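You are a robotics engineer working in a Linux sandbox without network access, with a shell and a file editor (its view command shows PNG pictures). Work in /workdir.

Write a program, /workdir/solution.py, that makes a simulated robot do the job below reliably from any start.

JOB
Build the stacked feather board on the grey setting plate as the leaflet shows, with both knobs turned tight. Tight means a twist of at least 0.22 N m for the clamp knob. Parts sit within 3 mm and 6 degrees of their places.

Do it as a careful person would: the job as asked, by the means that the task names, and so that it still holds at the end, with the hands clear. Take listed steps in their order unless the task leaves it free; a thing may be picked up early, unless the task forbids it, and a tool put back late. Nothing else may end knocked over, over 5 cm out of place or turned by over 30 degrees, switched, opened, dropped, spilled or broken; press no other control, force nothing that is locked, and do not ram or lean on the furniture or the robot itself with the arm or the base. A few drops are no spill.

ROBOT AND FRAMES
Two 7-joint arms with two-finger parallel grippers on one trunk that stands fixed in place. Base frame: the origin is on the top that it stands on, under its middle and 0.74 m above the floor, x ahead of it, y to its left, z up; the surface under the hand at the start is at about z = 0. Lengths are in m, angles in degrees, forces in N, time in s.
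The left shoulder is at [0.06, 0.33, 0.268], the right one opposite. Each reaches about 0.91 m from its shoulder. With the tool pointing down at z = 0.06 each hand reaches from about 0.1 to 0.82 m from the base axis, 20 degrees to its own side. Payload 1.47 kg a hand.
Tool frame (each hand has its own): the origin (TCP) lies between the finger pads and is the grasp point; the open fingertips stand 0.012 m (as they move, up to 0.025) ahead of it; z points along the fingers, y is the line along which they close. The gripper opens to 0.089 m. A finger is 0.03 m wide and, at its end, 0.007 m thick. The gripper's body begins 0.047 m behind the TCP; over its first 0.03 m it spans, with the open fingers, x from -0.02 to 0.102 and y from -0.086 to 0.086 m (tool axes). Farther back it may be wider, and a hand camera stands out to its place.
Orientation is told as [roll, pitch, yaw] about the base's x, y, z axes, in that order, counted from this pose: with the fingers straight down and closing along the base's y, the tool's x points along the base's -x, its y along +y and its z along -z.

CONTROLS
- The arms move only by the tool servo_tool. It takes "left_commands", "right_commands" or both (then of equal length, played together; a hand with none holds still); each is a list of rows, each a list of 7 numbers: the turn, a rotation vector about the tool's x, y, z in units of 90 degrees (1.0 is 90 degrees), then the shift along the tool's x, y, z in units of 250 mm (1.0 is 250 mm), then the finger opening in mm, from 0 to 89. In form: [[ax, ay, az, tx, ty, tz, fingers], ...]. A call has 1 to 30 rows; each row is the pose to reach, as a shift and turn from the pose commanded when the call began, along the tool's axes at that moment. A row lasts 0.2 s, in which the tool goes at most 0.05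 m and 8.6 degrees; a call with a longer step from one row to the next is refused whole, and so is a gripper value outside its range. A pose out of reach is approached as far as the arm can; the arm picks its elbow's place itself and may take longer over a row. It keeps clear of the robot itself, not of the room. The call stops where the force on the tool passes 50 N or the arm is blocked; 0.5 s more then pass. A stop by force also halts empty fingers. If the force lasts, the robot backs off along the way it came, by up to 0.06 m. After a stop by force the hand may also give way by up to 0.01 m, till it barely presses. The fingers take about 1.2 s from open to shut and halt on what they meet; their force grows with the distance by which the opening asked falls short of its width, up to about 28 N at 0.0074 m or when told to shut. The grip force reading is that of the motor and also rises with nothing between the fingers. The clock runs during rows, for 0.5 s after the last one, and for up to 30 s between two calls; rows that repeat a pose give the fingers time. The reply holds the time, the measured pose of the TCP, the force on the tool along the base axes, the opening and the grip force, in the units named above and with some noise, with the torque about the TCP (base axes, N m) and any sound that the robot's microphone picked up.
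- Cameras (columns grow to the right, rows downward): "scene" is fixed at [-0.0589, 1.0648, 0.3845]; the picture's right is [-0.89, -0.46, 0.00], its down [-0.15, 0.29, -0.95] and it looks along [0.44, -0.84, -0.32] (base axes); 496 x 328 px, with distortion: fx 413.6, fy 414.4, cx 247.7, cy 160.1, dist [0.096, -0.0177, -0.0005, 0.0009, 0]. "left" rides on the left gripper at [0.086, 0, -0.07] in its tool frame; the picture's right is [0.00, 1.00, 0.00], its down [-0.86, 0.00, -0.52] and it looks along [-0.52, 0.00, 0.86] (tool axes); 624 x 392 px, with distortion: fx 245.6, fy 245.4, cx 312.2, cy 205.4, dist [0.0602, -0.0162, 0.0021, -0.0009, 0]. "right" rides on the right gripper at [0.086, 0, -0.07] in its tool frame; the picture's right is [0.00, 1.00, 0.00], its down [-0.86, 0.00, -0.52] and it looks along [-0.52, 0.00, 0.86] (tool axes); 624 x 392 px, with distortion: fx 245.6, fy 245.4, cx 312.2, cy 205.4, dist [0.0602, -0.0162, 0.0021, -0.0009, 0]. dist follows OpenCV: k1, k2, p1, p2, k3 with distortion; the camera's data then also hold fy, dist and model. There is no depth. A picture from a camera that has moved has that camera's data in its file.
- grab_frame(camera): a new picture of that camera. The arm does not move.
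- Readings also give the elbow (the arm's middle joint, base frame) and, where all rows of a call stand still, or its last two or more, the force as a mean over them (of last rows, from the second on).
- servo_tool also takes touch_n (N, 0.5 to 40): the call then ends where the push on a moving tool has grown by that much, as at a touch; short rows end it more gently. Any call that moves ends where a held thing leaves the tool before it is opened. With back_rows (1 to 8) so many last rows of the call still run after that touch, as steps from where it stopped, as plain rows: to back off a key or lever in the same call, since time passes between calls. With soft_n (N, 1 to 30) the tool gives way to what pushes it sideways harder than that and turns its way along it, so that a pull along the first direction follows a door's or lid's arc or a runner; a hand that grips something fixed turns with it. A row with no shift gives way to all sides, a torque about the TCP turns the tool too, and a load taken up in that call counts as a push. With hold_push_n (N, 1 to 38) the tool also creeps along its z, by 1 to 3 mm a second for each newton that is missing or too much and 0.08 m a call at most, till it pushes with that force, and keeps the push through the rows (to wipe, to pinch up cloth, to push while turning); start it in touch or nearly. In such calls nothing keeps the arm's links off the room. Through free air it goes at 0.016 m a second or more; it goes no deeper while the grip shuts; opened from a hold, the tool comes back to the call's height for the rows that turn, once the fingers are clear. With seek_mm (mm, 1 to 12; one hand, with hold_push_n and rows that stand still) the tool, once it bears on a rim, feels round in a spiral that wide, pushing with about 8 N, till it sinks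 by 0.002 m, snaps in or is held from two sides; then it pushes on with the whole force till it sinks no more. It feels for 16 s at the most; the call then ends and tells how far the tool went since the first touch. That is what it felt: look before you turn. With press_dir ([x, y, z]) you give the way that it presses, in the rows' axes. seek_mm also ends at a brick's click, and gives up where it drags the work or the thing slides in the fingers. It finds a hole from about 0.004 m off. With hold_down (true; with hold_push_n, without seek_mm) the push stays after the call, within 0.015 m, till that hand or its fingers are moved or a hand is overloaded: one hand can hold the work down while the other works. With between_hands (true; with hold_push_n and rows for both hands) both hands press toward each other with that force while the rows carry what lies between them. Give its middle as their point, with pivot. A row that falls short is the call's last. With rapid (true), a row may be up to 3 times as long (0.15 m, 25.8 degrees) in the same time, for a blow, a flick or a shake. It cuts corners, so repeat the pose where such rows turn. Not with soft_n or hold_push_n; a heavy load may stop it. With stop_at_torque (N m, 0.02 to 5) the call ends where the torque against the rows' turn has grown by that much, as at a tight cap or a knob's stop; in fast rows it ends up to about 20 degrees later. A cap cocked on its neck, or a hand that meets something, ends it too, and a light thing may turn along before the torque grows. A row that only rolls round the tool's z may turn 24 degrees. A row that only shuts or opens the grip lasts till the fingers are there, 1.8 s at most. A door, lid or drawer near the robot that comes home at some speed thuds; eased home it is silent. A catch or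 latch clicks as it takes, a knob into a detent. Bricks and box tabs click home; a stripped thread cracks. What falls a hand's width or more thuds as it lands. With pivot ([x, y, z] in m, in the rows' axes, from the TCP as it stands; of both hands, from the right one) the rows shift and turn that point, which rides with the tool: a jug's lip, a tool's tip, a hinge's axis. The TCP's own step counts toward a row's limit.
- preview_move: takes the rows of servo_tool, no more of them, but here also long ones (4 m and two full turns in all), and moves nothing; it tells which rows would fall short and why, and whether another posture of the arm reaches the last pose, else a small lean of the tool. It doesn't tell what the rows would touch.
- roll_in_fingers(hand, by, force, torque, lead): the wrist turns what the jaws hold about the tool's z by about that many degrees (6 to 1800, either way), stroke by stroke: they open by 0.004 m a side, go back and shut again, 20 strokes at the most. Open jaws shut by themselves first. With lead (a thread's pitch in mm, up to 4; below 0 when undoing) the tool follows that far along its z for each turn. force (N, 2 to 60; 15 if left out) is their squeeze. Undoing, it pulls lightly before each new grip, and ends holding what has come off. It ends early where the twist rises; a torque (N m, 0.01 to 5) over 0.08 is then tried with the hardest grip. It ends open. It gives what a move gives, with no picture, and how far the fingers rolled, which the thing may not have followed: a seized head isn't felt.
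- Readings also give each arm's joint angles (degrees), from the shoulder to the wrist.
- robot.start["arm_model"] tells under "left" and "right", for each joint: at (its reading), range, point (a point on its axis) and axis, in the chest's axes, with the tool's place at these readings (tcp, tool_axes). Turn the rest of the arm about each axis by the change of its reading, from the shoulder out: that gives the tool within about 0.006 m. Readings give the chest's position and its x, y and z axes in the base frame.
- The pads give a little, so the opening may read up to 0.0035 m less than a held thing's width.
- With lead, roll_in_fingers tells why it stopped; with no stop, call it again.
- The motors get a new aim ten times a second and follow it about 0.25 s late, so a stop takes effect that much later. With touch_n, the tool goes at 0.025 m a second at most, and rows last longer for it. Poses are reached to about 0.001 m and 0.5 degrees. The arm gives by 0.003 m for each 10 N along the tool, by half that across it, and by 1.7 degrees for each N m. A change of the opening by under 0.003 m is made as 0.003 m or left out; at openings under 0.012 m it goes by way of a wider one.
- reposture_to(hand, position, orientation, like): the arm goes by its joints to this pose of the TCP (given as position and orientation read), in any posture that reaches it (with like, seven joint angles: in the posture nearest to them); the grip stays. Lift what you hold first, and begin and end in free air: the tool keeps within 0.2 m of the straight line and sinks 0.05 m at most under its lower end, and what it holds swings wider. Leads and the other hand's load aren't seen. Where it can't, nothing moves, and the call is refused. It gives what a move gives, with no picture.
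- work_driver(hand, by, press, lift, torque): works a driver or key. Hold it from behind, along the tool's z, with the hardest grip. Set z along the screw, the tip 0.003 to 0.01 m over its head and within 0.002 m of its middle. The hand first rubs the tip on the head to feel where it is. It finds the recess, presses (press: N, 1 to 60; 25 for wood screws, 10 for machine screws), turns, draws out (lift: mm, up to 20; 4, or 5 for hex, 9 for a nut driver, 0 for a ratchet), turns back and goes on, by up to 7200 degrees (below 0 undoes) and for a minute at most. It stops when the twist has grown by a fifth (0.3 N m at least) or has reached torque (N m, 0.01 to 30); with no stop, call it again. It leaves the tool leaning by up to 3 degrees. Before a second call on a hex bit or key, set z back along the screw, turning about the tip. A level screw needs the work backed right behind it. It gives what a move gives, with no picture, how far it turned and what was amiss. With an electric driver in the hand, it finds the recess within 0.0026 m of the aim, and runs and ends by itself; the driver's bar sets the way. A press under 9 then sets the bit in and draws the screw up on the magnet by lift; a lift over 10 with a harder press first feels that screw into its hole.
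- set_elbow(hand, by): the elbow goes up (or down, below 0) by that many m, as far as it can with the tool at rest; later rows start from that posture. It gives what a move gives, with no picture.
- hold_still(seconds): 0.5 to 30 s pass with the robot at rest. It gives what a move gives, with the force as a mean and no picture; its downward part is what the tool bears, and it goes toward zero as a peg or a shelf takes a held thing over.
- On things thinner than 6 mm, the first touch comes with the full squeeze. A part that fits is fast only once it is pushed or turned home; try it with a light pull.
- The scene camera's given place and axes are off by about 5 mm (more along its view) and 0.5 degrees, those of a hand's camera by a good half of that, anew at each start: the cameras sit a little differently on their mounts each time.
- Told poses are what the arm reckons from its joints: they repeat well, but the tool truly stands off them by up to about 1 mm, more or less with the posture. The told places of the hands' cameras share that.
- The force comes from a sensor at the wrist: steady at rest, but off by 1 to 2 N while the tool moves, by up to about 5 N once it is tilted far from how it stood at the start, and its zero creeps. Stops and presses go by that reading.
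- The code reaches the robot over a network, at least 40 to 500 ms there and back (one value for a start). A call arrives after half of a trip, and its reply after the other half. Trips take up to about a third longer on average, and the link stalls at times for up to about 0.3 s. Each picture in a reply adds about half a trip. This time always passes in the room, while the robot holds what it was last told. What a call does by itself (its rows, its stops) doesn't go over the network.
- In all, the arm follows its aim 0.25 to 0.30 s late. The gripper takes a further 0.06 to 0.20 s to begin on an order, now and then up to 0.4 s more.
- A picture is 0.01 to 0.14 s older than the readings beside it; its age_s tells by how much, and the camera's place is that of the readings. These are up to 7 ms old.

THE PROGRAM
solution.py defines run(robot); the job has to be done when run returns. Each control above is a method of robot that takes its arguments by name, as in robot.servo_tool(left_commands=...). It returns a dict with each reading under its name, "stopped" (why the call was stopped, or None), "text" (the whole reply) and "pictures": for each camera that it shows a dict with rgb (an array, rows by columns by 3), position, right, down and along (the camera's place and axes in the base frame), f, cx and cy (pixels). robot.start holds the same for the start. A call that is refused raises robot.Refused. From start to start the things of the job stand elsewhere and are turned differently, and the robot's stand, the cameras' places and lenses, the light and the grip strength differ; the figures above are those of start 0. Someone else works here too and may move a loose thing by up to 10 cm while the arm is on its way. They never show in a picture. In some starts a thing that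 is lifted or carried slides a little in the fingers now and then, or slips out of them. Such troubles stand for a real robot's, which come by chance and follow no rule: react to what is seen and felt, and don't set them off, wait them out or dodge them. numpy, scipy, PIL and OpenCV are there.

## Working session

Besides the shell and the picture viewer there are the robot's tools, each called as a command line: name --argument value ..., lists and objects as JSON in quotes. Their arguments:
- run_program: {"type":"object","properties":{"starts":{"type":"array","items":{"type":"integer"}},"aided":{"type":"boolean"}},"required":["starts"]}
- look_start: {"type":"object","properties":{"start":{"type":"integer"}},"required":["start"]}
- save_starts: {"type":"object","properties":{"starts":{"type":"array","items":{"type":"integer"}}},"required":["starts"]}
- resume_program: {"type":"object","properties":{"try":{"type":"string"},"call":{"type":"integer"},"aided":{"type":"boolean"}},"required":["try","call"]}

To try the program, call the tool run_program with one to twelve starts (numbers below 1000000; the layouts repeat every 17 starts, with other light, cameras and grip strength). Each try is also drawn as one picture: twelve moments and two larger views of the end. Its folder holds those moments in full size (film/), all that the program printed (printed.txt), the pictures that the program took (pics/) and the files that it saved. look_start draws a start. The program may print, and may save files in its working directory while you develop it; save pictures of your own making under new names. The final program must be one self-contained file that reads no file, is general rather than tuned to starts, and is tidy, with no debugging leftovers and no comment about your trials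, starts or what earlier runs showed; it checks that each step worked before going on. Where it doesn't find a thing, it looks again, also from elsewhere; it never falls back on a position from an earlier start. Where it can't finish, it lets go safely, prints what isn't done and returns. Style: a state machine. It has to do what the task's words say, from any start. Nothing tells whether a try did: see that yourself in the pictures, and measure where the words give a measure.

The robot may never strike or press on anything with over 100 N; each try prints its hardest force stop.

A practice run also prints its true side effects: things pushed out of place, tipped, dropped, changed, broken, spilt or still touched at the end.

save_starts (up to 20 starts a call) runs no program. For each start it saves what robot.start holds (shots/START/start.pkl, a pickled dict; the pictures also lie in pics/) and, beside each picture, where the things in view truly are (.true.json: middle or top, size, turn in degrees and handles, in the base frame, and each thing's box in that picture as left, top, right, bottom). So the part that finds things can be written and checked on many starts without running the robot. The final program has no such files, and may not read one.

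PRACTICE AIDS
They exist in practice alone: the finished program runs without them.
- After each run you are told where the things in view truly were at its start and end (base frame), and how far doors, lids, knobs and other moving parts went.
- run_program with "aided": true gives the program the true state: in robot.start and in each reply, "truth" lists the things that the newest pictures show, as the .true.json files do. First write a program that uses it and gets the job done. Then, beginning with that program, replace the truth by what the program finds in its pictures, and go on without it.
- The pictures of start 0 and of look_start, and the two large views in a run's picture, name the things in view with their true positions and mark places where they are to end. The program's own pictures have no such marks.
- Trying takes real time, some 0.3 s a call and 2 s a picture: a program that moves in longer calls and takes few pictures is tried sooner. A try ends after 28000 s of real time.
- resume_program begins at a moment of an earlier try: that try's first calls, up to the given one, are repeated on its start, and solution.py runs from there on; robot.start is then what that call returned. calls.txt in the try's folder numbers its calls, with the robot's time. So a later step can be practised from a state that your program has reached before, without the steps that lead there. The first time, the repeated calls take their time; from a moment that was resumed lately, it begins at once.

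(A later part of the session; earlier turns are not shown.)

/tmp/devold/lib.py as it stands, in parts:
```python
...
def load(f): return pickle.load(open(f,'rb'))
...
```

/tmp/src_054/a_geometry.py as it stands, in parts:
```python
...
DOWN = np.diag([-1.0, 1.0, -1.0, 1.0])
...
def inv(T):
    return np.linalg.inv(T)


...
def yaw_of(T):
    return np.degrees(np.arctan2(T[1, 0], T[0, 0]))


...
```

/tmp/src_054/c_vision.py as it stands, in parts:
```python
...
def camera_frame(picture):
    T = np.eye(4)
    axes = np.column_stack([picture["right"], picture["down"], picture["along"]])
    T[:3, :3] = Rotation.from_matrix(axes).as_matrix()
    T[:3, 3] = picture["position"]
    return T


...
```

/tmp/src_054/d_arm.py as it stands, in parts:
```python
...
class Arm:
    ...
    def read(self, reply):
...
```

View /workdir/runs/054_start108/film.png

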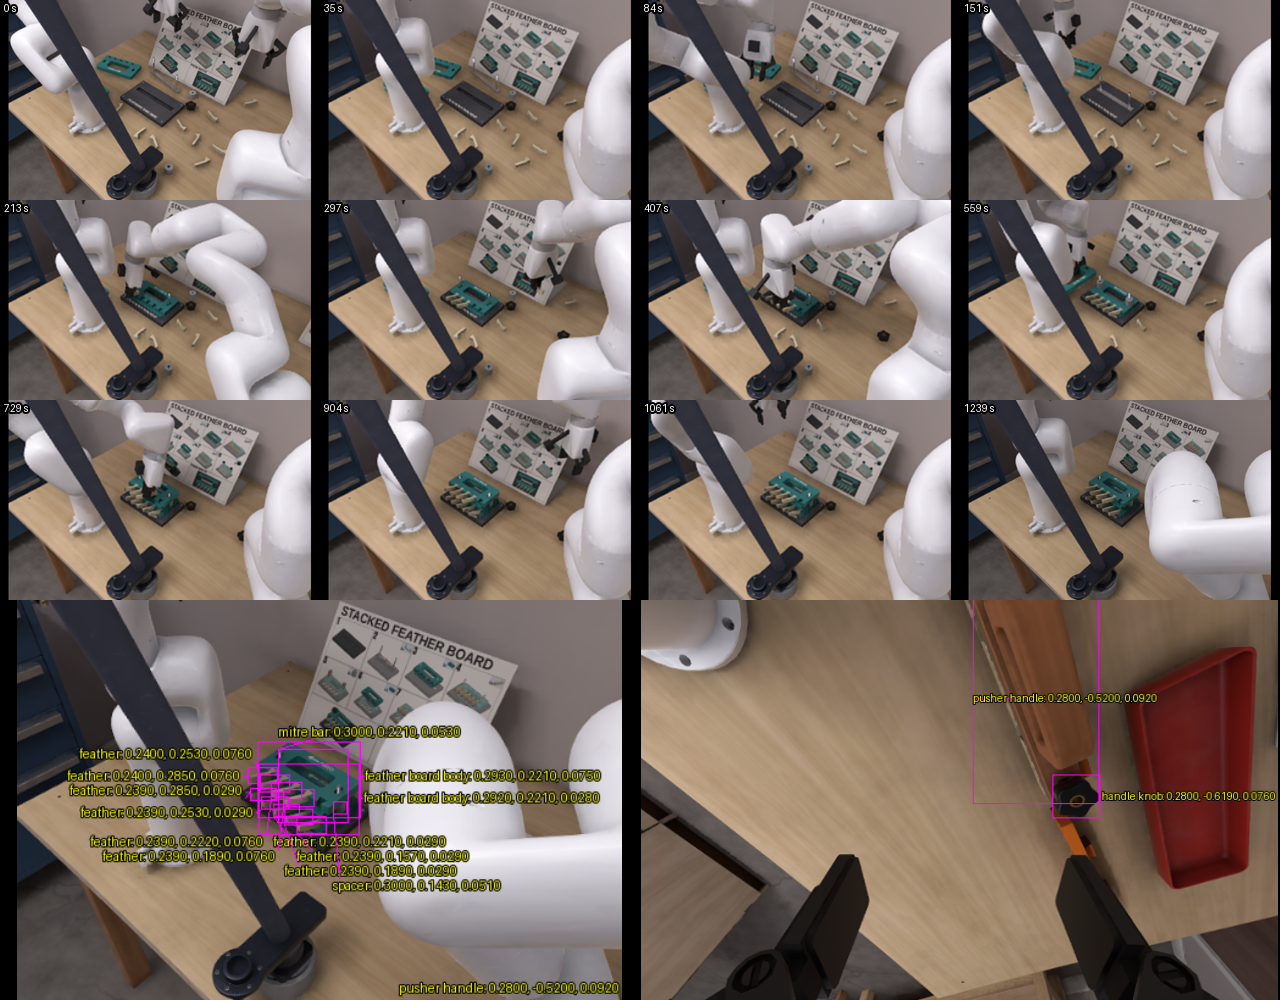

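View /workdir/runs/054_start113/film.png

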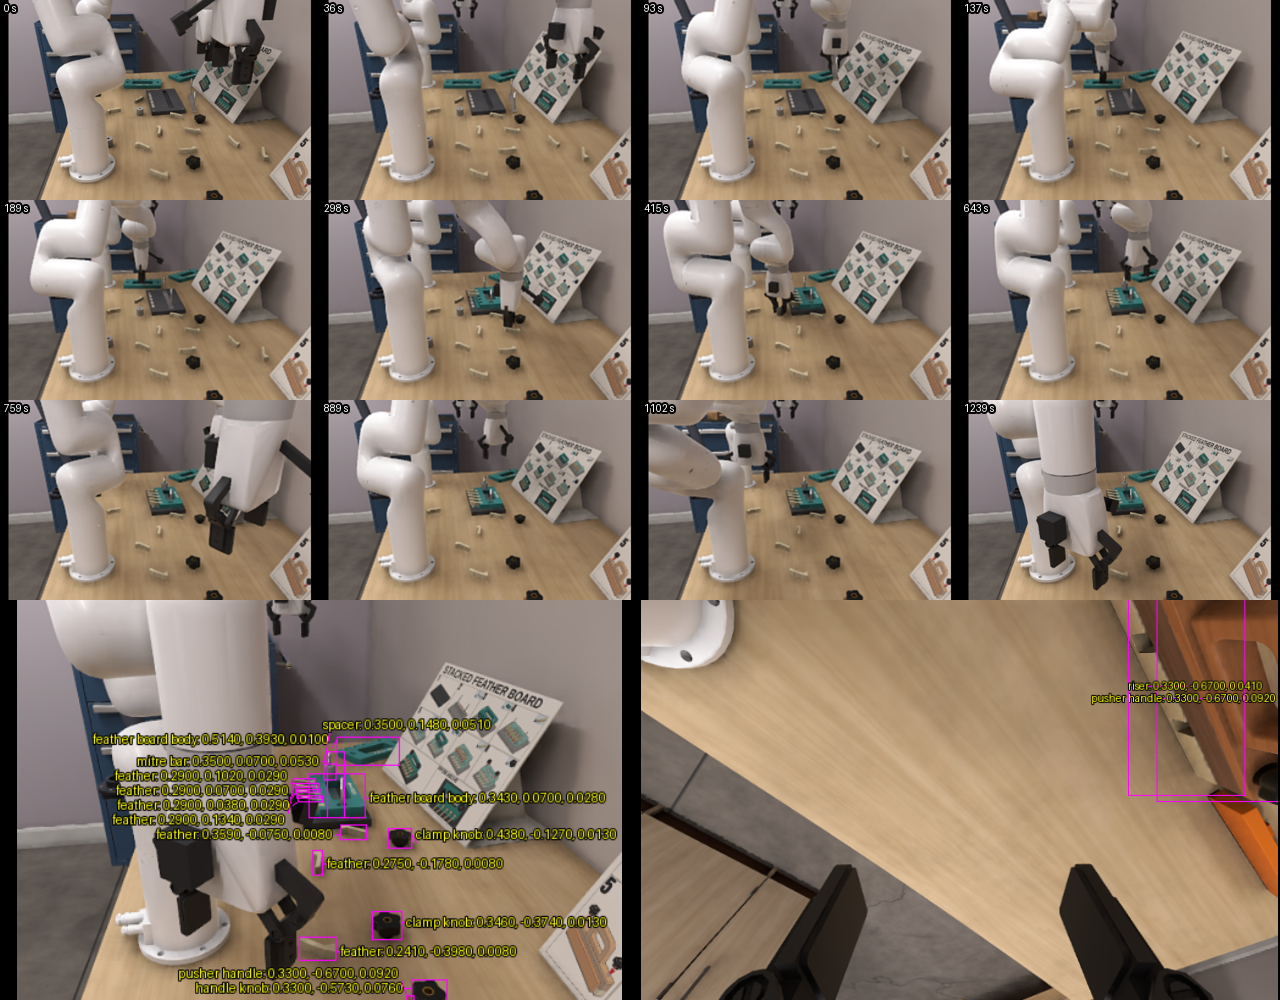

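```bash
cd /workdir; cat src/e_bench.py; sed -n 20,200p dev/lib.py | cut -c1-260; cat dev/strip.py dev/spot.py
```

```text
# ------------------------------------------------------------------ the bench

class Part:
    def __init__(self, shape, T, fallen=False):
        self.shape, self.pose, self.fallen = shape, T, fallen

    @property
    def middle(self):
        return apply(self.pose, SKINS[self.shape][:, :3].mean(0))

    @property
    def floor(self):
        return apply(self.pose, SKINS[self.shape][:, :3])[:, 2].min()

    def boxes(self):
        return [(self.pose @ T, half, rounding) for T, half, rounding in self.shape.bulk]


def corners_of(box):
    T, half, rounding = box
    return apply(T, np.array(list(itertools.product((-1, 1), repeat=3))) * (half + rounding))


def post(x, y, radius):
    """One of the robot's upright posts as an eight-sided prism, given in mm."""
    return [block(x, y, 150, 2 * radius, 0.83 * radius, 300, yaw) for yaw in (0, 45, 90, 135)]


def ahead_of(view):
    """The middle of the patch of table that a view shows best."""
    camera = view.camera
    return camera[:2, 3] + 0.8 * camera[2, 3] * camera[:2, 2]


def best_of(finds, least):
    """Of pairs of pose and match, the pose that matches best, or None where none matches well enough."""
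    return max([(None, least), *finds], key=lambda find: find[1])[0]


def plate_edges(view, T):
    """The plate's edges that stand out from this side: its far rim, the groove and the screws at its corners."""
    outer = rim(PLATE.outline, 18, 3)
    return np.vstack([outer[~facing(view, T, outer)], rim(PLATE.holes[0], 18, 3, True),
                      *[rim(screw, 18.7, 1.2, True) for screw in PLATE.holes[1:]]])


def calibrate(views, plate):
    """A camera's place on its hand and the plate's pose, from views of the plate all round."""
    def unknowns(x):
        return (views[0].mount @ pose(x[:3] * [3, 3, 5] * MM, x[3:6] * 0.4),
                plate @ flat(x[6] * 4 * MM, x[7] * 4 * MM, 0, x[8]))

    def place(x):
        mount, T = unknowns(x)
        return [inv(view.tool @ mount) @ T for view in views]

    x, _, match = align([(view, plate_edges(view, plate)) for view in views], place, 9, (12, 8, 5, 3, 2, 1.5), True)
    return *unknowns(x), match


class Bench:
    """What is known of the bench: bare table, things to keep clear of, and the loose parts."""

    def __init__(self, views, plate, chains):
        self.plate = Part(PLATE, plate)
        self.feet = [TRUNK] + [box for chain in chains for box in chain.column()]
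        self.posts = post(0, 0, 30) + [box for chain in chains for box in post(*chain.base / MM, 46)]
        self.cells = grid((0, -0.9), (0.85, 1.1), 0, LEAFLET.grain)
        seen, wood, paper = np.zeros((3, *self.cells.shape[:2]), np.float32)
        for view in views:
            near = norm(self.cells - view.camera[:3, 3]) < 0.6
            for total, colour in ((wood, WOOD), (paper, PAPER)):
                value, visible = plan_view(view, colour(*np.moveaxis(view.tint, -1, 0)), self.cells)
                total += value * (visible & near)
            seen += visible & near
        patches = ndimage.label(ndimage.binary_opening(wood > 0.7, iterations=2))[0]
        self.bare = np.isin(patches, np.flatnonzero(np.bincount(patches.ravel()) > 1500)) & (patches > 0)
        self.fixtures, self.loose, self.built = self.plate.boxes(), [], []
        self.hints = []  # where to look for missing parts: pairs of shape and place, the next one last
        self.add_wall_and_leaflets(paper > 0.5)
        self.gather(views, (BAR, BODY))
        self.add_foreign_things((seen > 0) & (wood < 0.7), paper > 0.5)
        self.gather(views, (FEATHER, SPACER, KNOB))
        for part in self.loose:
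            self.bare |= norm(self.cells[..., :2] - part.middle[:2]) < part.shape.radius + 0.015

    def add_wall_and_leaflets(self, paper):
        rear = self.cells[0, self.bare.sum(0) > 8, 0].max()
        self.fixtures.append(block(rear / MM + 500, 0, 0, 1000, 4000, 2000))
        for T, _ in best_places((~self.bare * (0.95 + 0.05 * paper)).astype(np.float32), self.cells, LEAFLET, 3):
            if (self.plate.pose[0, 3] + 0.1 < T[0, 3] < rear - 0.1
                    and paper[norm(self.cells - apply(T, (0, 0.05, 0))) < 0.15].mean() > 0.1):
                self.fixtures += Part(LEAFLET, T).boxes()

    def add_foreign_things(self, covered, paper):
        """Whatever else covers a long patch of the table is taken for a tall thing of another job."""
        covered[covered] = [cell[0] > 0.14 and self.on_table(cell) for cell in self.cells[covered]]
        known = Solids(self.fixtures + [box for part in self.loose for box in part.boxes()])
        covered[covered] = known.gaps(np.column_stack([self.cells[covered], np.zeros(covered.sum())])) > 0.025
        blobs, count = ndimage.label(ndimage.binary_opening(covered, iterations=2))
        for label in range(1, count + 1):
            places = self.cells[blobs == label][:, :2] / MM
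            if np.ptp(places, axis=0).max() > 90:
                height = 270 if paper[blobs == label].mean() > 0.3 else 130
                self.fixtures += [block(*(band.min(0) + band.max(0)) / 2, 0, *np.ptp(band, axis=0), 2 * height, 0, 8)
                                  for band in np.array_split(places, 3)]

    def outline(self):
        return cv2.convexHull(self.cells[self.bare][:, :2].astype(np.float32))

    def on_table(self, place):
        return cv2.pointPolygonTest(self.outline, place[:2].tolist(), True) > 0.013

    def is_open(self, T, room=0.008):
        """Whether a loose part could lie here: on the table, and not within something else."""
        return self.on_table(T[:, 3]) and Solids(self.fixtures).gap(np.array([[*T[:2, 3], 0.01, 0]])) > room

    def has_room(self, part):
        """Whether a part could be where it seems to be, without its middle being inside something else."""
        return self.on_table(part.middle) and Solids(self.fixtures).gap(np.array([[*part.middle, 0]])) > 0

    def lacks(self, shape):
        return sum(part.shape is shape for part in self.loose + self.built) < NEEDED[shape]

    def lose(self, part, place):
        """Forgets where a part is, and notes where to look for it."""
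        for parts in (self.loose, self.built):
            parts[:] = [other for other in parts if other is not part]
        self.hints = [(shape, spot) for shape, spot in self.hints
                      if shape is not part.shape or norm(spot - place) > 0.02] + [(part.shape, place)]

    def patches(self):
        """The middles of the patches that make up the bare table, the nearest to the plate last."""
        places = self.cells[self.bare][:, :2]
        squares = places // 0.25 @ (1, 4)
        middles = [places[squares == square].mean(0) for square in set(squares) if (squares == square).sum() > 200]
        return sorted(middles, key=lambda middle: -norm(middle - self.plate.pose[:2, 3]))

    def gather(self, views, shapes):
        """Takes, for each shape, the finds that the views agree on most."""
        for shape in shapes:
            finds = [pair for view in views for pair in detect(view, shape, ahead_of(view), 0.3)
                     if self.is_open(pair[0])]
            for _ in range(NEEDED[shape]):
                if finds:
                    best = max(finds, key=lambda pair: pair[1] + sum(
                        match for T, match in finds if apart(T, pair[0]) < 0.008
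                        and abs(wrap(yaw_of(T) - yaw_of(pair[0]), shape.period or 1)) < 10))[0]
                    self.loose.append(Part(shape, best))
                    finds = [pair for pair in finds if apart(pair[0], best) > shape.radius * 0.8]

    def boxes(self, but=None):
        return self.fixtures + [box for part in self.loose + self.built if part is not but for box in part.boxes()]

    def masked(self, view, part):
        """The view less what is hidden by things that stand as high as the part's top, or higher."""
        level = part.pose[2, 3] + part.shape.height - 0.002
        others = [corners_of(box) for other in {part, *self.loose, *self.built} for box in other.boxes()
                  if other is not part or box[2] > 0 and part.shape is BAR]
        return view.without(view.covered([corners for corners in others if corners[:, 2].max() > level], 1))

    def refit(self, view, part, spread, reaches=(5, 3, 2, 1.5)):
        """Fits a part where it is thought to be; a body on the studs may have been pushed along its slots."""
        built = part in self.built
        sightings = [(self.masked(view, part), KNOB_RING if built and part.shape is KNOB else part.shape.edges)]
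        fits = [fit(sightings, part.pose, spread, reaches)]
        if built and part.shape is BODY and fits[0].match < 0.65:
            middle = raised(self.plate.pose @ GROOVE, part.pose[2, 3] - GROOVE[2, 3])
            fits += [fit(sightings, middle @ flat(0, y * MM, 0, yaw), spread, reaches)
                     for y in (-4.5, -1.5, 1.5, 4.5) for yaw in (-2, 0, 2)]
        return max(fits, key=lambda result: result.match)

    def refit_plate(self, view):
        """Fits the plate, which shows how far the tool stands off its told pose; that is seldom far."""
        T = self.plate.pose
        fits = [fit([(self.masked(view, self.plate), plate_edges(view, T))], T, (1.2, 1.2, 1.2, 0, 0, 0.3),
                    (reach, 3, 2, 1.5), broad=True) for reach in (5, 3)]
        return max(fits, key=lambda result: result.match - 0.1 * norm(result.pose[:3, 3] - T[:3, 3]) / MM)

    def free_spots(self, part):
        """Places on the bare table with room around them for the part, the nearest to the plate first."""
        room = ndimage.distance_transform_edt(self.bare) * LEAFLET.grain
        spots = self.cells[::4, ::4][room[::4, ::4] > min(part.shape.radius, 0.05)]
        gaps = Solids(self.boxes(part)).gaps(np.column_stack([spots, np.zeros(len(spots))]))
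        spots = spots[(gaps > min(part.shape.radius, 0.05) + 0.015) & (spots[:, 0] > 0.25)]
        return spots[np.argsort(norm(spots - self.plate.pose[:3, 3]) + 0.3 * norm(spots - part.pose[:3, 3]))]

    def update(self, view, middle, span=0.13):
        """Brings the loose parts near `middle` up to date; returns those that the view shows."""
        shown = []
        for part in [part for part in self.loose if norm(part.pose[:2, 3] - middle) < span and not part.fallen]:
            result = self.refit(view, part, (3, 3, 0, 0, 0, 4 if part.shape.period else 0), reaches=(7, 5, 3, 2, 1.5))
            print("   see", part.shape.name, part.pose[:2, 3], "d %.1f seen %.2f match %.2f" % (apart(result.pose, part.pose) / MM, result.seen, result.match)) if result.match < 0.6 and result.seen > 0.5 else 0  #dbg
            if result.seen > 0.5 and result.match > LOOKS[part.shape][2] - 0.08:
                part.pose = result.pose
                shown.append(part)
            elif result.seen > 0.85 and result.match < 0.45 and apart(view.camera, part.pose) < view.camera[2, 3]:
                self.lose(part, part.pose[:2, 3])
        fallen = [part for part in self.loose if part.fallen]
        for shape in NEEDED:
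            if sum(part.shape is shape for part in shown + self.built) < NEEDED[shape]:
                for T, _ in detect(view, shape, middle, span):
                    if self.is_open(T) and all(apart(T, part.pose) > 0.012 for part in shown + fallen):
                        self.loose = [part for part in self.loose if part in shown or part.shape is not shape
                                      or apart(T, part.pose) > shape.radius]
                        shown.append(Part(shape, T))
                        self.loose.append(shown[-1])
        return shown

    def unexplained(self, view, shape):
        """The view less the robot's posts and the known things that could be taken for a part of this shape."""
        alike = {shape, *{KNOB: [PLATE], BAR: [SPACER]}.get(shape, [])}
        pixels = view.showing(Solids(self.posts if shape in (FEATHER, BODY) else self.fixtures[1:] + self.feet))
        for part in sorted([self.plate] + self.loose + self.built, key=lambda part: part.pose[2, 3]):
            if part.shape in alike or part.shape is BODY:
                pixels[view.covered(map(corners_of, part.boxes()), 3 * (part.shape in alike))] = part.shape in alike
        return view.without(pixels)

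    def find_fallen(self, views, shape, middle, span, seat, likely=()):
        """How a missing part may lie near `middle`, on the table, the board or the seat: pairs of pose and match.

        `likely` are places where it is looked for in any case. What stands taller than the part may hide it."""
        @functools.lru_cache(None)
        def onto(level):
            return [self.masked(view, Part(shape, flat(0, 0, level + 0.006))) for view in views]

        views = [self.unexplained(view, shape) for view in views]
        patches = [(1, spot) for spot in likely if views]
        bodies = [part.pose[2, 3] + BODY.height for part in self.built if part.shape is BODY]
        for level in {0, PLATE.height, seat[2, 3], *bodies} if len(views) > 1 and self.lacks(shape) else ():
            cells = grid(middle - span, middle + span, level + 0.7 * shape.height, 2.5 * shape.grain)
            for vote, cell in colour_patches(onto(level), shape, cells):
                if apart(pose(cell), self.plate.pose) < 0.14 if level else self.is_open(pose(cell), -0.005):
                    patches.append((vote, (*cell[:2], level)))
        finds = [lying_pose(onto(spot[2]), shape, np.array(spot)) for _, spot in sorted(patches)[:-6:-1]]
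        print("   fallen", [round(float(m), 2) for _, m in finds])  #dbg
        return [(T, match) for T, match in finds if self.has_room(Part(shape, T))]
    while len(ims)%n: ims.append(ims[0]*0)
    cv2.imwrite(f'/workdir/v/{name}.png',np.vstack([np.hstack(ims[i:i+n]) for i in range(0,len(ims),n)]))
class Fake:
    def __init__(s,start): s.start=start
def survey(s):
    d=load(sorted(glob.glob(f'/workdir/runs/00[789]_start{s}/survey.pkl'))[-1])
    arms={h:Arm(Fake(d['start']),h) for h in ('left','right')}
    truth={}
    for w in d['views']:
        arms[w['hand']].pose=w['pose']; w['view']=arms[w['hand']].view_of(w['pic'])
    for t in sum([w['truth'] or [] for w in d['views']],list(d['start'].get('truth',[]))):
        truth[(t['name'],tuple(np.round(t['centre'],3)))]=t
    return d,arms,list(truth.values())
SN={s.name:s for s in (PLATE,BAR,BODY,FEATHER,SPACER,KNOB)}
def views(run):
    L=load(sorted(glob.glob(f"/workdir/runs/{run}*/views.pkl"),key=len)[0])
    for w in L:
        w['view']=View(dict(rgb=w['rgb'],f=w['focal'][0],fy=w['focal'][1],cx=w['centre'][0],cy=w['centre'][1],dist=w['dist']),w['tool'],w['mount'],w['gap'])
    return L
def show(w,k=1.25,crop=None,gamma=0.8,mask=False):
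    sh=SN[w['shape']] if 'shape' in w else STEPS[w['step']].shape; it=[]
    if 'held' in w: it.append((apply(w['held'],sh.edges[:,:3]),(0,0,255)))
    elif w['in_hand'] is not None: it.append((apply(w['tool']@w['in_hand'],sh.edges[:,:3]),(0,255,255)))
    if 'base' in w: it.append((apply(w['base'],(BODY if sh is FEATHER else PLATE).edges[:,:3]),(255,0,0)))
    im=np.ascontiguousarray(overlay(w['view'],it,k,crop,mask,gamma)); cv2.putText(im,f"{w['tag']} s{w['step']} c{w['call']}",(5,15),0,0.5,(255,255,255)); return im
def state(run,call):
    class U(pickle.Unpickler):
        def persistent_load(s,k): return None if k=='robot' else SN[k[6:]] if k.startswith('shape:') else globals()[k[6:]]
    j=U(open(sorted(glob.glob(f"/workdir/runs/{run}*/state_{call}.pkl"),key=len)[0],'rb')).load()[0]
    j.bench.posts=post(0,0,30)+[b for a in j.arms for b in post(*a.chain.base/MM,46)]; j.bench.feet=[TRUNK]+[b for a in j.arms for b in a.chain.column()]; j.handy=getattr(j,'handy',set()); j.sightings=[]; j.bench.hints=getattr(j.bench,"hints",[]); return j
def pic(run,pat,mount=None,gap=88):
    out=[]
    for f in sorted(glob.glob(f'/workdir/runs/{run}*/pics/{pat}.png')):
        p=json.load(open(f[:-4]+'.json')); p['rgb']=cv2.imread(f)[...,::-1]; out.append((f,mkview(p,gap)))
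    return out
def benchmap(b,extra=(),k=700):
    im=np.full((int(0.85*k),int(1.7*k),3),255,np.uint8)
    px=lambda P: np.stack([(0.9-P[...,1])*k,(0.85-P[...,0])*k],-1).round().astype(np.int32)
    u=px(b.cells[b.bare]); ok=(u[:,0]>=0)&(u[:,0]<im.shape[1])&(u[:,1]>=0)&(u[:,1]<im.shape[0]); 
    for q in u[ok]: cv2.circle(im,tuple(map(int,q)),2,(190,220,235),-1)
    for boxes,col in ((b.fixtures,(0,0,255)),([x for p in b.loose for x in p.boxes()],(0,120,0)),([x for p in b.built for x in p.boxes()],(200,0,0))):
        for box in boxes: cv2.polylines(im,[cv2.convexHull(px(corners_of(box)))],True,col,1)
    for P in extra: cv2.circle(im,tuple(map(int,px(np.array(P)))),5,(255,0,255),2)
    return im
Part.fallen=False
def find_plate(views): return best_of([p for v in views for p in detect(v,PLATE,ahead_of(v),0.3)],0)
def numbered(run,n,gap=88): return pic(run,f'{n:03d}_*',gap=gap)[0][1]
def rebuild(run,nums):
    vs=[numbered(run,n) for n in nums]; plate=find_plate(vs[:1])
    plate=fit([(vs[0],plate_edges(vs[0],plate))],plate,(4,4,0,0,0,1),(12,8,5,3,2),broad=True).pose
    m=load('/workdir/shots/0/start.pkl'); ch=[Chain(m,h) for h in ('left','right')]
    return Bench(vs,plate,ch)
def remake(run,last,done,loose=(),shot=0):
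    """A Job from the survey pictures (numbers up to last) of a run, with `done` steps built."""
    j=Job(Fake(load(f'/workdir/shots/{shot}/start.pkl')))
    hands={a.hand:a for a in j.arms}
    for a in j.arms: a.mount=CAM.copy(); a.told_mount=CAM.copy()
    def view(n,gap=88):
        f=glob.glob(f'/workdir/runs/{run}/pics/{n:03d}_[lr]*.png')[0]; a=hands[f[:-4].split('_')[-1]]
        p=json.load(open(f[:-4]+'.json')); p['rgb']=cv2.imread(f)[...,::-1]
        v=View(p,camera_frame(p)@inv(CAM),a.mount,gap); v.arm=a; return v
    nums=sorted({int(f.split('/')[-1][:3]) for f in glob.glob(f'/workdir/runs/{run}/pics/*.png')}-{0})
    vs=[view(n) for n in nums if n<=last]; plate=find_plate(vs[:1])
    for a in j.arms:
        mine=[v for v in vs if v.arm is a and apart(v.camera,plate)<0.3]
        if len(mine)>2:
            m,plate,match=calibrate(mine,plate); a.mount[:]=m; j.crew.append(a); print(a.hand,'cal',round(match,2))
    j.plate=plate; j.bench=Bench(vs,plate,[a.chain for a in j.arms])
    if done:
        j.bench.loose=[Part(s,flat(x,y,0,w)) for s,x,y,w in loose]
        for st in STEPS[:done]:
            p=Part(st.shape,j.seat(st)); j.bench.built.append(p); j.placed[st]=p
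    return j,view
import sys,cv2,numpy as np,glob
run=sys.argv[1]; n=int(sys.argv[2]); k=float(sys.argv[3])
ims=[]
for c in sys.argv[4:]:
    f=glob.glob(f'/workdir/runs/{run}/pics/{int(c):03d}_*.png')[0]
    im=cv2.imread(f)[::-1,::-1]; im=np.ascontiguousarray(cv2.resize((255*(im/255)**0.8).astype(np.uint8),None,fx=k,fy=k,interpolation=cv2.INTER_AREA if k<1 else cv2.INTER_CUBIC))
    cv2.putText(im,f.split('/')[-1][:-4],(5,15),0,0.5,(255,255,255)); ims.append(im)
while len(ims)%n: ims.append(ims[0]*0)
cv2.imwrite('/workdir/v/a.png',np.vstack([np.hstack(ims[i:i+n]) for i in range(0,len(ims),n)]))
exec(open('/workdir/dev/lib.py').read())
run, first = sys.argv[1], int(sys.argv[2]); P=np.array([float(v) for v in sys.argv[3:6]]); most=int(sys.argv[6]) if len(sys.argv)>6 else 16
ims=[]
for f in sorted(glob.glob(f'/workdir/runs/{run}/pics/*_[lr]*.png')):
    n=int(f.split('/')[-1].split('_')[0])
    if n<first: continue
    p=json.load(open(f[:-4]+'.json')); p['rgb']=cv2.imread(f)[...,::-1]; v=mkview(p)
    q=apply(inv(v.camera),P); u=v.project(P)
    if q[2]<0.05 or not (20<u[0]<604 and 20<u[1]<372) or norm(q)>0.42 or not v.shows(u): continue
    m=colour_mask(v,FEATHER)
    a=cv2.getRectSubPix(v.rgb[...,::-1].astype(np.float32).copy(),(90,90),tuple(map(float,u)))
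    b=cv2.getRectSubPix((m*255).astype(np.float32),(90,90),tuple(map(float,u)))
    im=cv2.resize(np.hstack([a,np.dstack([b]*3)]).clip(0,255).astype(np.uint8),None,fx=2,fy=2,interpolation=cv2.INTER_CUBIC)
    cv2.putText(im,f"{n} d{norm(q):.2f}",(3,14),0,0.5,(0,255,255)); ims.append(im)
    if len(ims)==most: break
sheet(ims,4)
```

```bash
cd /workdir; cat > dev/filmsheet.py <<'E'
import sys,glob,cv2,numpy as np
fs=sorted(glob.glob(f'/workdir/runs/{sys.argv[1]}/film/*.png')); sel=[int(a) for a in sys.argv[3:]]; k=float(sys.argv[2])
ims=[]
for i in sel:
    im=cv2.resize(cv2.imread(fs[i]),None,fx=k,fy=k,interpolation=cv2.INTER_CUBIC); cv2.putText(im,fs[i].split('/')[-1],(5,15),0,0.5,(255,255,255)); ims.append(im)
while len(ims)%2: ims.append(ims[0]*0)
cv2.imwrite('/workdir/v/a.png',np.vstack([np.hstack(ims[i:i+2]) for i in range(0,len(ims),2)]))
E
python dev/filmsheet.py 054_start108 1.5 1 3 5 7 8 9; cat > dev/piclist.py <<'E'
exec(open('/workdir/dev/lib.py').read())
run=sys.argv[1]; a,b=int(sys.argv[2]),int(sys.argv[3])
calls={int(l.split()[0]):l.split()[1] for l in open(f'/workdir/runs/{run}/calls.txt')}
o=[]
for f in sorted(glob.glob(f'/workdir/runs/{run}/pics/*_[lr]*.json'),key=lambda f:int(f.split('/')[-1].split('_')[0])):
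    n=int(f.split('/')[-1].split('_')[0])
    if a<=n<=b:
        p=json.load(open(f)); T=camera_frame(p)@inv(CAM); o.append(f"{n}{f.split('_')[-1][0]} t{calls.get(n)} {(T[:3,3]*1000).round().astype(int).tolist()} {yaw_of(T@DOWN):.0f}")
print(' | '.join(o))
E
python dev/piclist.py 054_start108 0 700
```

```text
0l tNone [394, 242, 306] 0 | 0r tNone [459, -63, 267] 0 | 5l t9.1 [299, 170, 259] 0 | 7l t10.9 [339, 518, 260] 90 | 9l t12.4 [339, 347, 259] 90 | 12l t17.4 [340, 227, 259] 90 | 14l t18.9 [340, 118, 259] -90 | 17l t24.8 [282, 169, 199] -90 | 19l t27.0 [312, 218, 149] 180 | 22l t29.9 [282, 257, 169] 90 | 24l t34.8 [312, 197, 199] 20 | 27l t39.3 [302, 57, 179] 90 | 33r t47.5 [342, -51, 261] -90 | 36r t57.8 [341, -220, 261] -90 | 38r t64.3 [285, 168, 201] -90 | 41r t79.0 [315, 219, 150] 180 | 43r t80.9 [284, 259, 170] 90 | 46r t84.3 [314, 199, 200] 20 | 49r t87.2 [304, 59, 181] 90 | 57l t103.0 [189, 301, 169] -154 | 61l t116.7 [189, 302, 61] -154 | 64l t118.2 [189, 302, 170] -154 | 68l t124.2 [209, 321, 269] 44 | 70l t127.9 [315, 255, 230] 164 | 73l t136.0 [190, 255, 269] -77 | 78l t142.6 [419, 247, 169] 80 | 82l t147.1 [419, 247, 58] 80 | 90l t156.1 [299, 195, 58] 90 | 101l t178.7 [299, 195, 169] 90 | 106l t187.9 [317, 486, 169] -74 | 110l t190.8 [317, 485, 59] -74 | 117l t202.4 [336, 220, 139] 90 | 126l t218.6 [336, 220, 169] 90 | 132r t224.7 [176, -93, 170] 152 | 137r t230.5 [177, -93, 60] 152 | 144r t245.7 [232, 288, 78] 150 | 154r t256.6 [231, 288, 171] 150 | 159r t263.5 [266, -102, 170] 91 | 163r t274.0 [265, -101, 60] 91 | 170r t283.3 [231, 255, 79] 150 | 178r t290.7 [231, 256, 171] 150 | 182r t299.0 [235, -29, 171] -172 | 186r t308.2 [236, -30, 58] -172 | 193r t317.6 [228, 226, 76] 150 | 201r t325.3 [229, 226, 171] 150 | 205r t334.1 [385, 7, 170] 66 | 209r t342.5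 [386, 6, 57] 66 | 216r t356.2 [228, 194, 76] 150 | 226r t367.8 [228, 194, 171] 150 | 230r t378.6 [139, 66, 171] -122 | 234r t390.2 [138, 66, 57] -122 | 241r t401.4 [228, 162, 76] 150 | 253r t419.8 [162, 106, 131] -122 | 257r t430.2 [329, -235, 170] -87 | 262r t437.4 [329, -235, 57] -86 | 268r t443.3 [228, 162, 77] 150 | 278r t457.8 [325, -189, 131] -86 | 283r t467.5 [150, 145, 170] -4 | 287r t474.8 [150, 145, 57] -4 | 294r t483.9 [229, 162, 77] 150 | 302r t498.3 [228, 162, 171] 150 | 306r t505.0 [426, 121, 170] -120 | 310r t511.7 [425, 120, 65] -120 | 317r t519.3 [301, 300, 145] -120 | 325r t531.6 [301, 301, 170] -120 | 333l t544.1 [95, -29, 169] 30 | 337l t547.0 [96, -28, 63] 30 | 349l t567.7 [382, 190, 129] 30 | 353l t571.1 [399, 200, 169] 180 | 357l t574.6 [399, 200, 64] 180 | 363l t587.2 [299, 142, 144] 150 | 373l t600.7 [300, 143, 170] 150 | 378l t607.1 [125, 518, 169] -89 | 382l t612.3 [125, 517, 62] -89 | 394l t629.8 [280, 420, 129] -180 | 398l t636.6 [274, 453, 170] -179 | 402l t646.6 [274, 453, 60] -179 | 408l t651.5 [267, 236, 139] -90 | 418l t669.4 [267, 236, 170] -90 | 422l t674.8 [266, 63, 169] 64 | 426l t680.7 [266, 64, 58] 64 | 433l t688.2 [230, 287, 124] 150 | 440l t703.2 [230, 288, 169] 150 | 451l t714.7 [138, 68, 169] -122 | 455l t720.7 [139, 68, 58] -122 | 462l t733.7 [231, 255, 125] 150 | 470l t746.8 [230, 256, 169] 150 | 474l t757.3 [327, -236, 169] -86 | 478l t764.1 [327, -237, 56] -86 | 485l t778.6 [228, 225, 122] 150 | 493l t792.5 [227, 226, 169] 150 | 497l t799.1 [537, -77, 169] 148 | 501l t812.0 [536, -76, 59] 148 | 508l t826.3 [230, 192, 124] 150 | 515l t842.3 [230, 193, 169] 150 | 518l t847.5 [382, 110, 199] 26 | 520l t851.1 [382, 109, 199] 146 | 522l t855.2 [382, 110, 199] -94 | 524l t861.3 [380, 382, 199] 69 | 526l t864.6 [381, 382, 199] -171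 | 528l t868.0 [380, 382, 199] -51 | 532l t876.3 [116, 122, 199] -15 | 534l t878.6 [117, 122, 199] 105 | 536l t883.2 [117, 122, 199] -135 | 538l t886.6 [231, 284, 229] 132 | 540l t893.6 [248, 473, 229] -143 | 542l t896.1 [61, 506, 229] -58 | 545l t903.6 [372, -128, 199] 4 | 547l t907.9 [372, -128, 199] 124 | 549l t912.2 [372, -128, 199] -116 | 553l t918.5 [590, 467, 269] 71 | 555l t922.8 [539, 423, 270] -169 | 557l t929.9 [486, 536, 230] -49 | 559l t935.6 [372, 575, 199] 98 | 561l t938.9 [372, 575, 199] -142 | 563l t942.3 [372, 575, 199] -22 | 568r t959.3 [128, -131, 201] 131 | 570r t966.7 [128, -130, 200] -108 | 572r t970.1 [127, -131, 201] 12 | 577l t980.4 [123, 574, 199] 136 | 579l t983.8 [123, 575, 199] -104 | 581l t987.2 [122, 574, 199] 16 | 583l t994.6 [595, 571, 199] 120 | 586l t998.1 [594, 572, 199] -121 | 589l t1004.8 [593, 572, 199] -36 | 594l t1013.9 [460, -184, 229] 19 | 596l t1017.3 [563, -113, 270] 139 | 599l t1024.9 [480, -55, 229] -36 | 604r t1036.6 [588, -233, 270] 101 | 606r t1038.7 [557, -276, 271] -174 | 609r t1040.9 [597, -270, 201] -54 | 612r t1047.8 [379, -366, 201] 53 | 614r t1051.2 [379, -366, 201] 173 | 616r t1054.6 [379, -366, 200] -66 | 618r t1063.2 [198, -364, 270] 4 | 621r t1066.8 [289, -416, 231] 159 | 623r t1070.3 [186, -395, 270] -46 | 625r t1076.8 [408, -554, 200] 27 | 627r t1080.2 [409, -554, 200] 147 | 629r t1083.6 [408, -554, 200] -93 | 631r t1090.1 [205, -560, 201] 2 | 633r t1092.3 [205, -560, 201] 122 | 635r t1095.7 [205, -559, 200] -118 | 638r t1102.5 [385, 111, 200] 114 | 640r t1108.5 [385, 111, 200] -126 | 642r t1111.9 [384, 111, 201] -6 | 647l t1121.4 [380, 381, 199] 69 | 649l t1127.2 [381, 381, 199] -171 | 651l t1130.0 [381, 381, 199] -51 | 654l t1136.8 [117, 121, 199] -15 | 656l t1142.9 [117, 121, 199] 106 | 658l t1146.2 [117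, 121, 200] -135 | 660l t1149.4 [230, 284, 230] 132 | 662l t1153.8 [248, 472, 229] -143 | 664l t1160.7 [61, 505, 229] -58 | 667l t1165.9 [371, -128, 199] 4 | 669l t1169.5 [372, -128, 199] 124 | 671l t1173.7 [371, -128, 199] -116 | 675l t1187.3 [592, 468, 269] 71 | 677l t1190.7 [539, 422, 269] -169 | 679l t1194.1 [486, 536, 229] -49 | 681l t1202.8 [371, 575, 200] 98 | 683l t1206.9 [372, 575, 199] -142 | 685l t1211.1 [371, 575, 199] -22 | 689r t1222.0 [127, -131, 201] 132 | 691r t1225.4 [128, -130, 201] -108 | 693r t1232.4 [128, -130, 200] 12 | 697l t1239.2 [122, 575, 200] 136 | 699l tNone [122, 575, 199] -104
```

View /workdir/v/a.png

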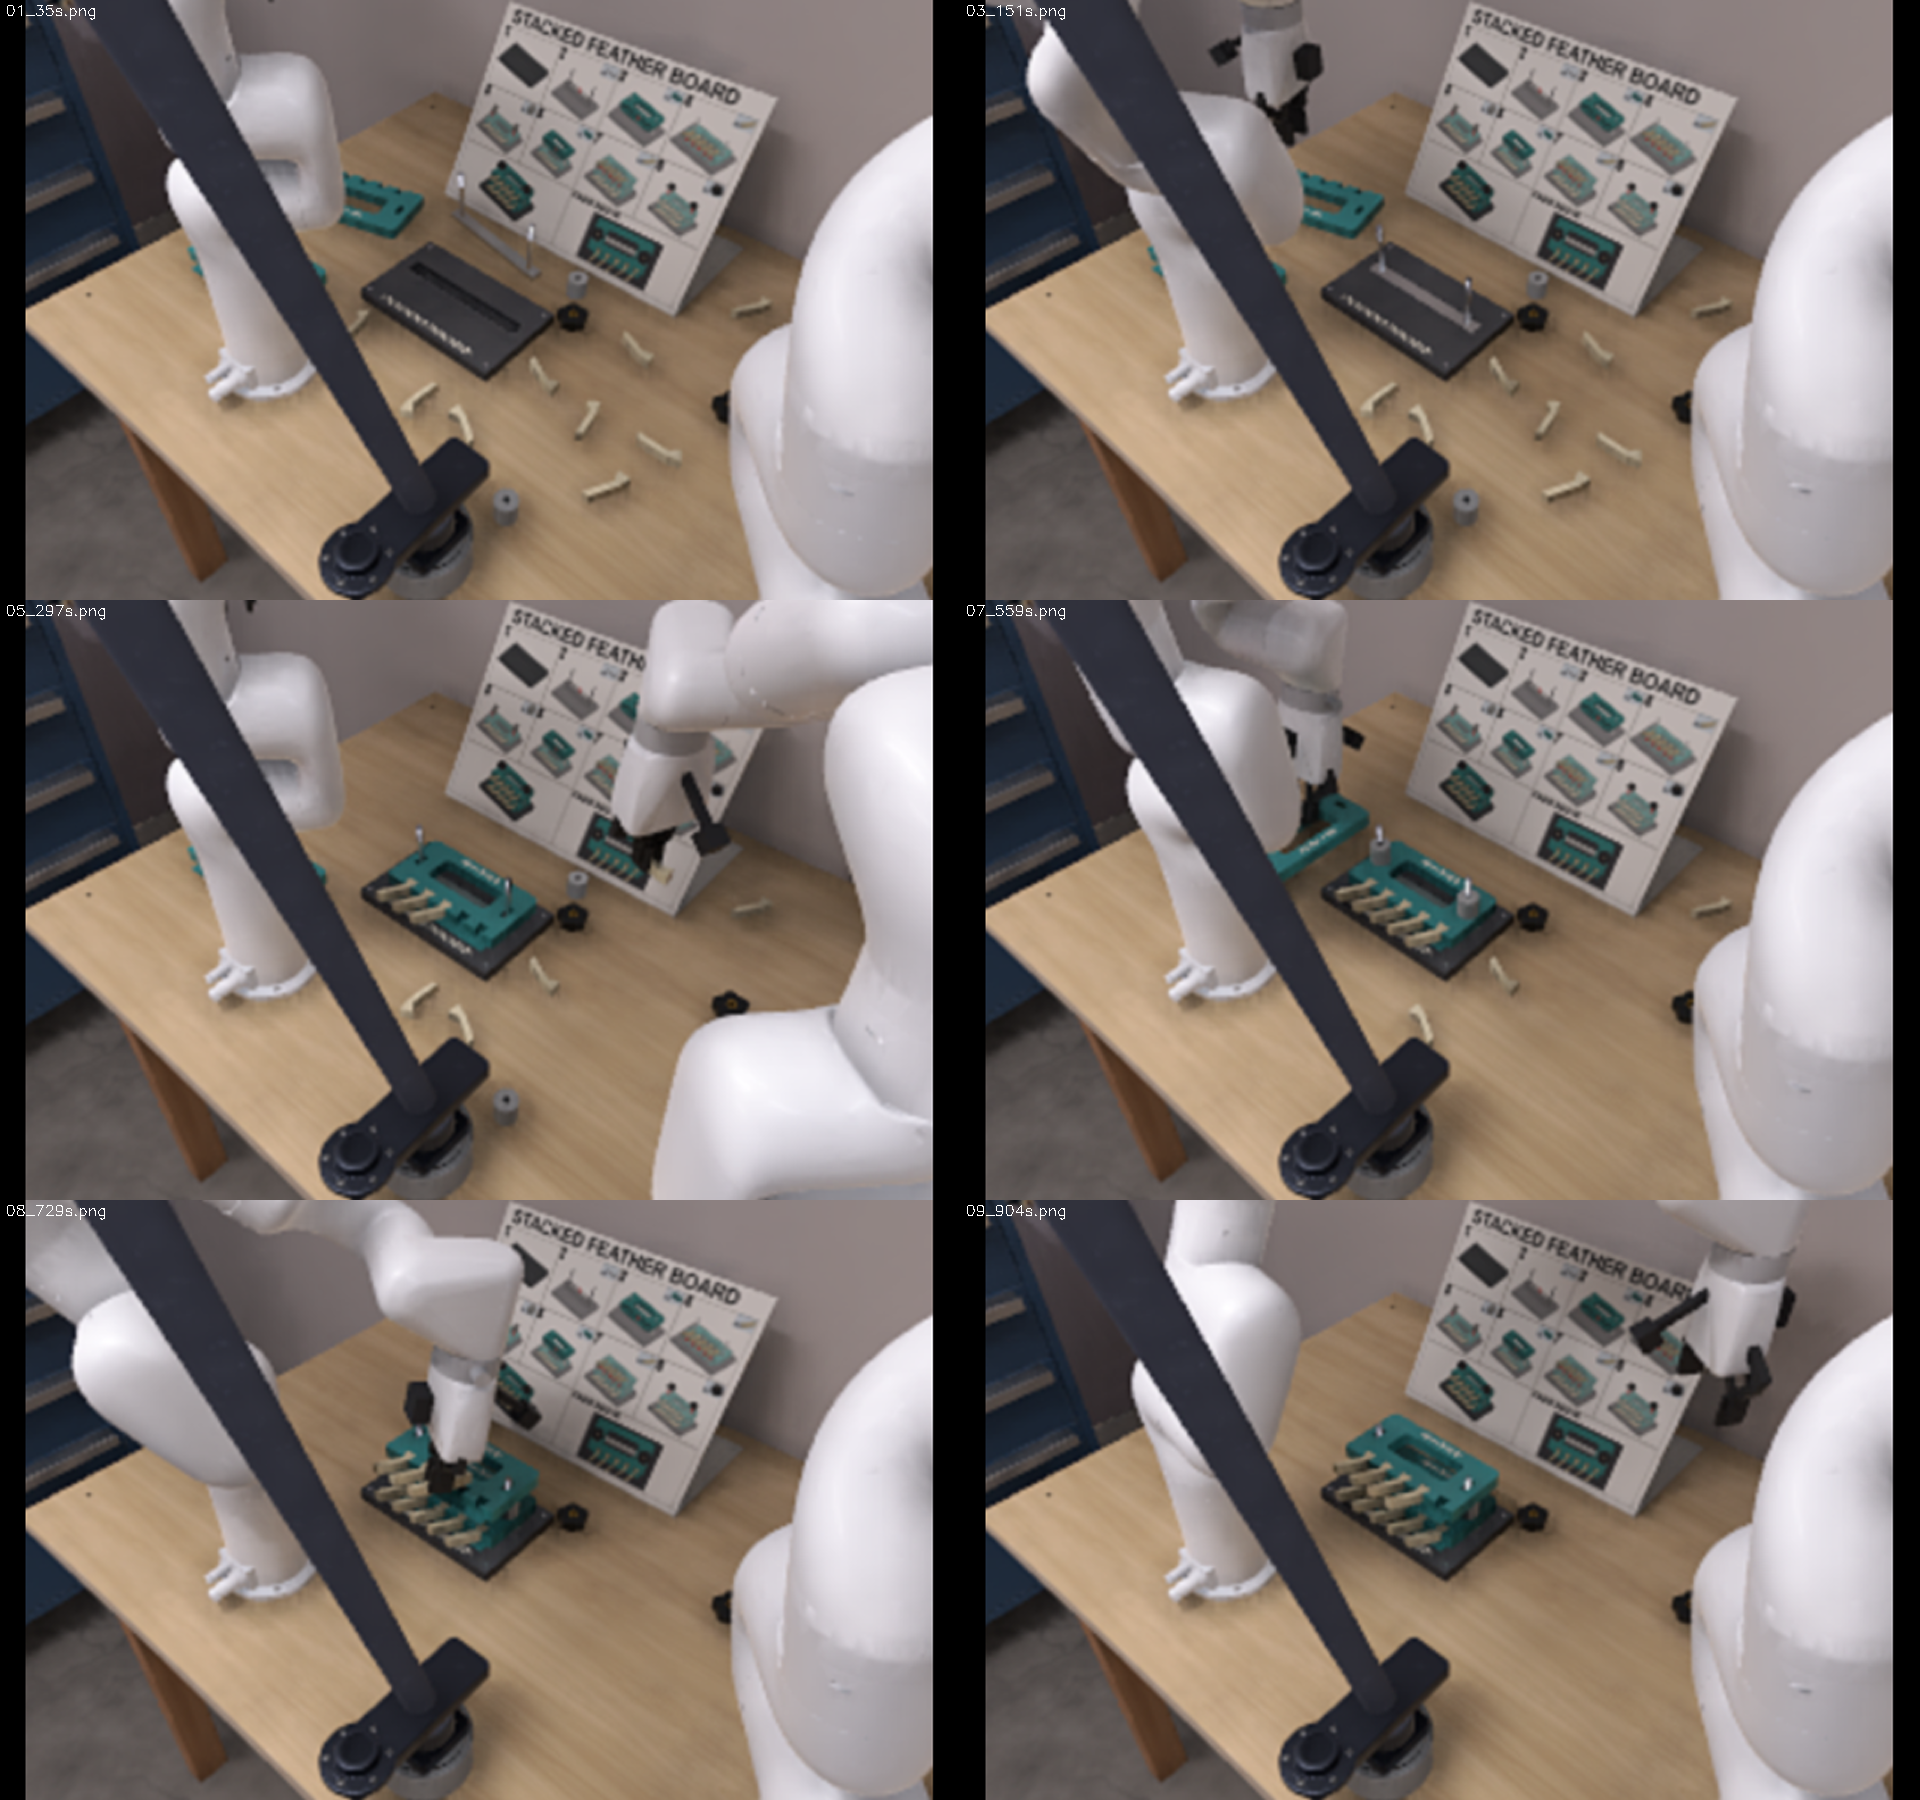

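```bash
cd /workdir; python dev/strip.py 054_start108 3 1.0 57 61 64 68 70 73 532 534 536 538 540 542
```

```text
(no output)
```

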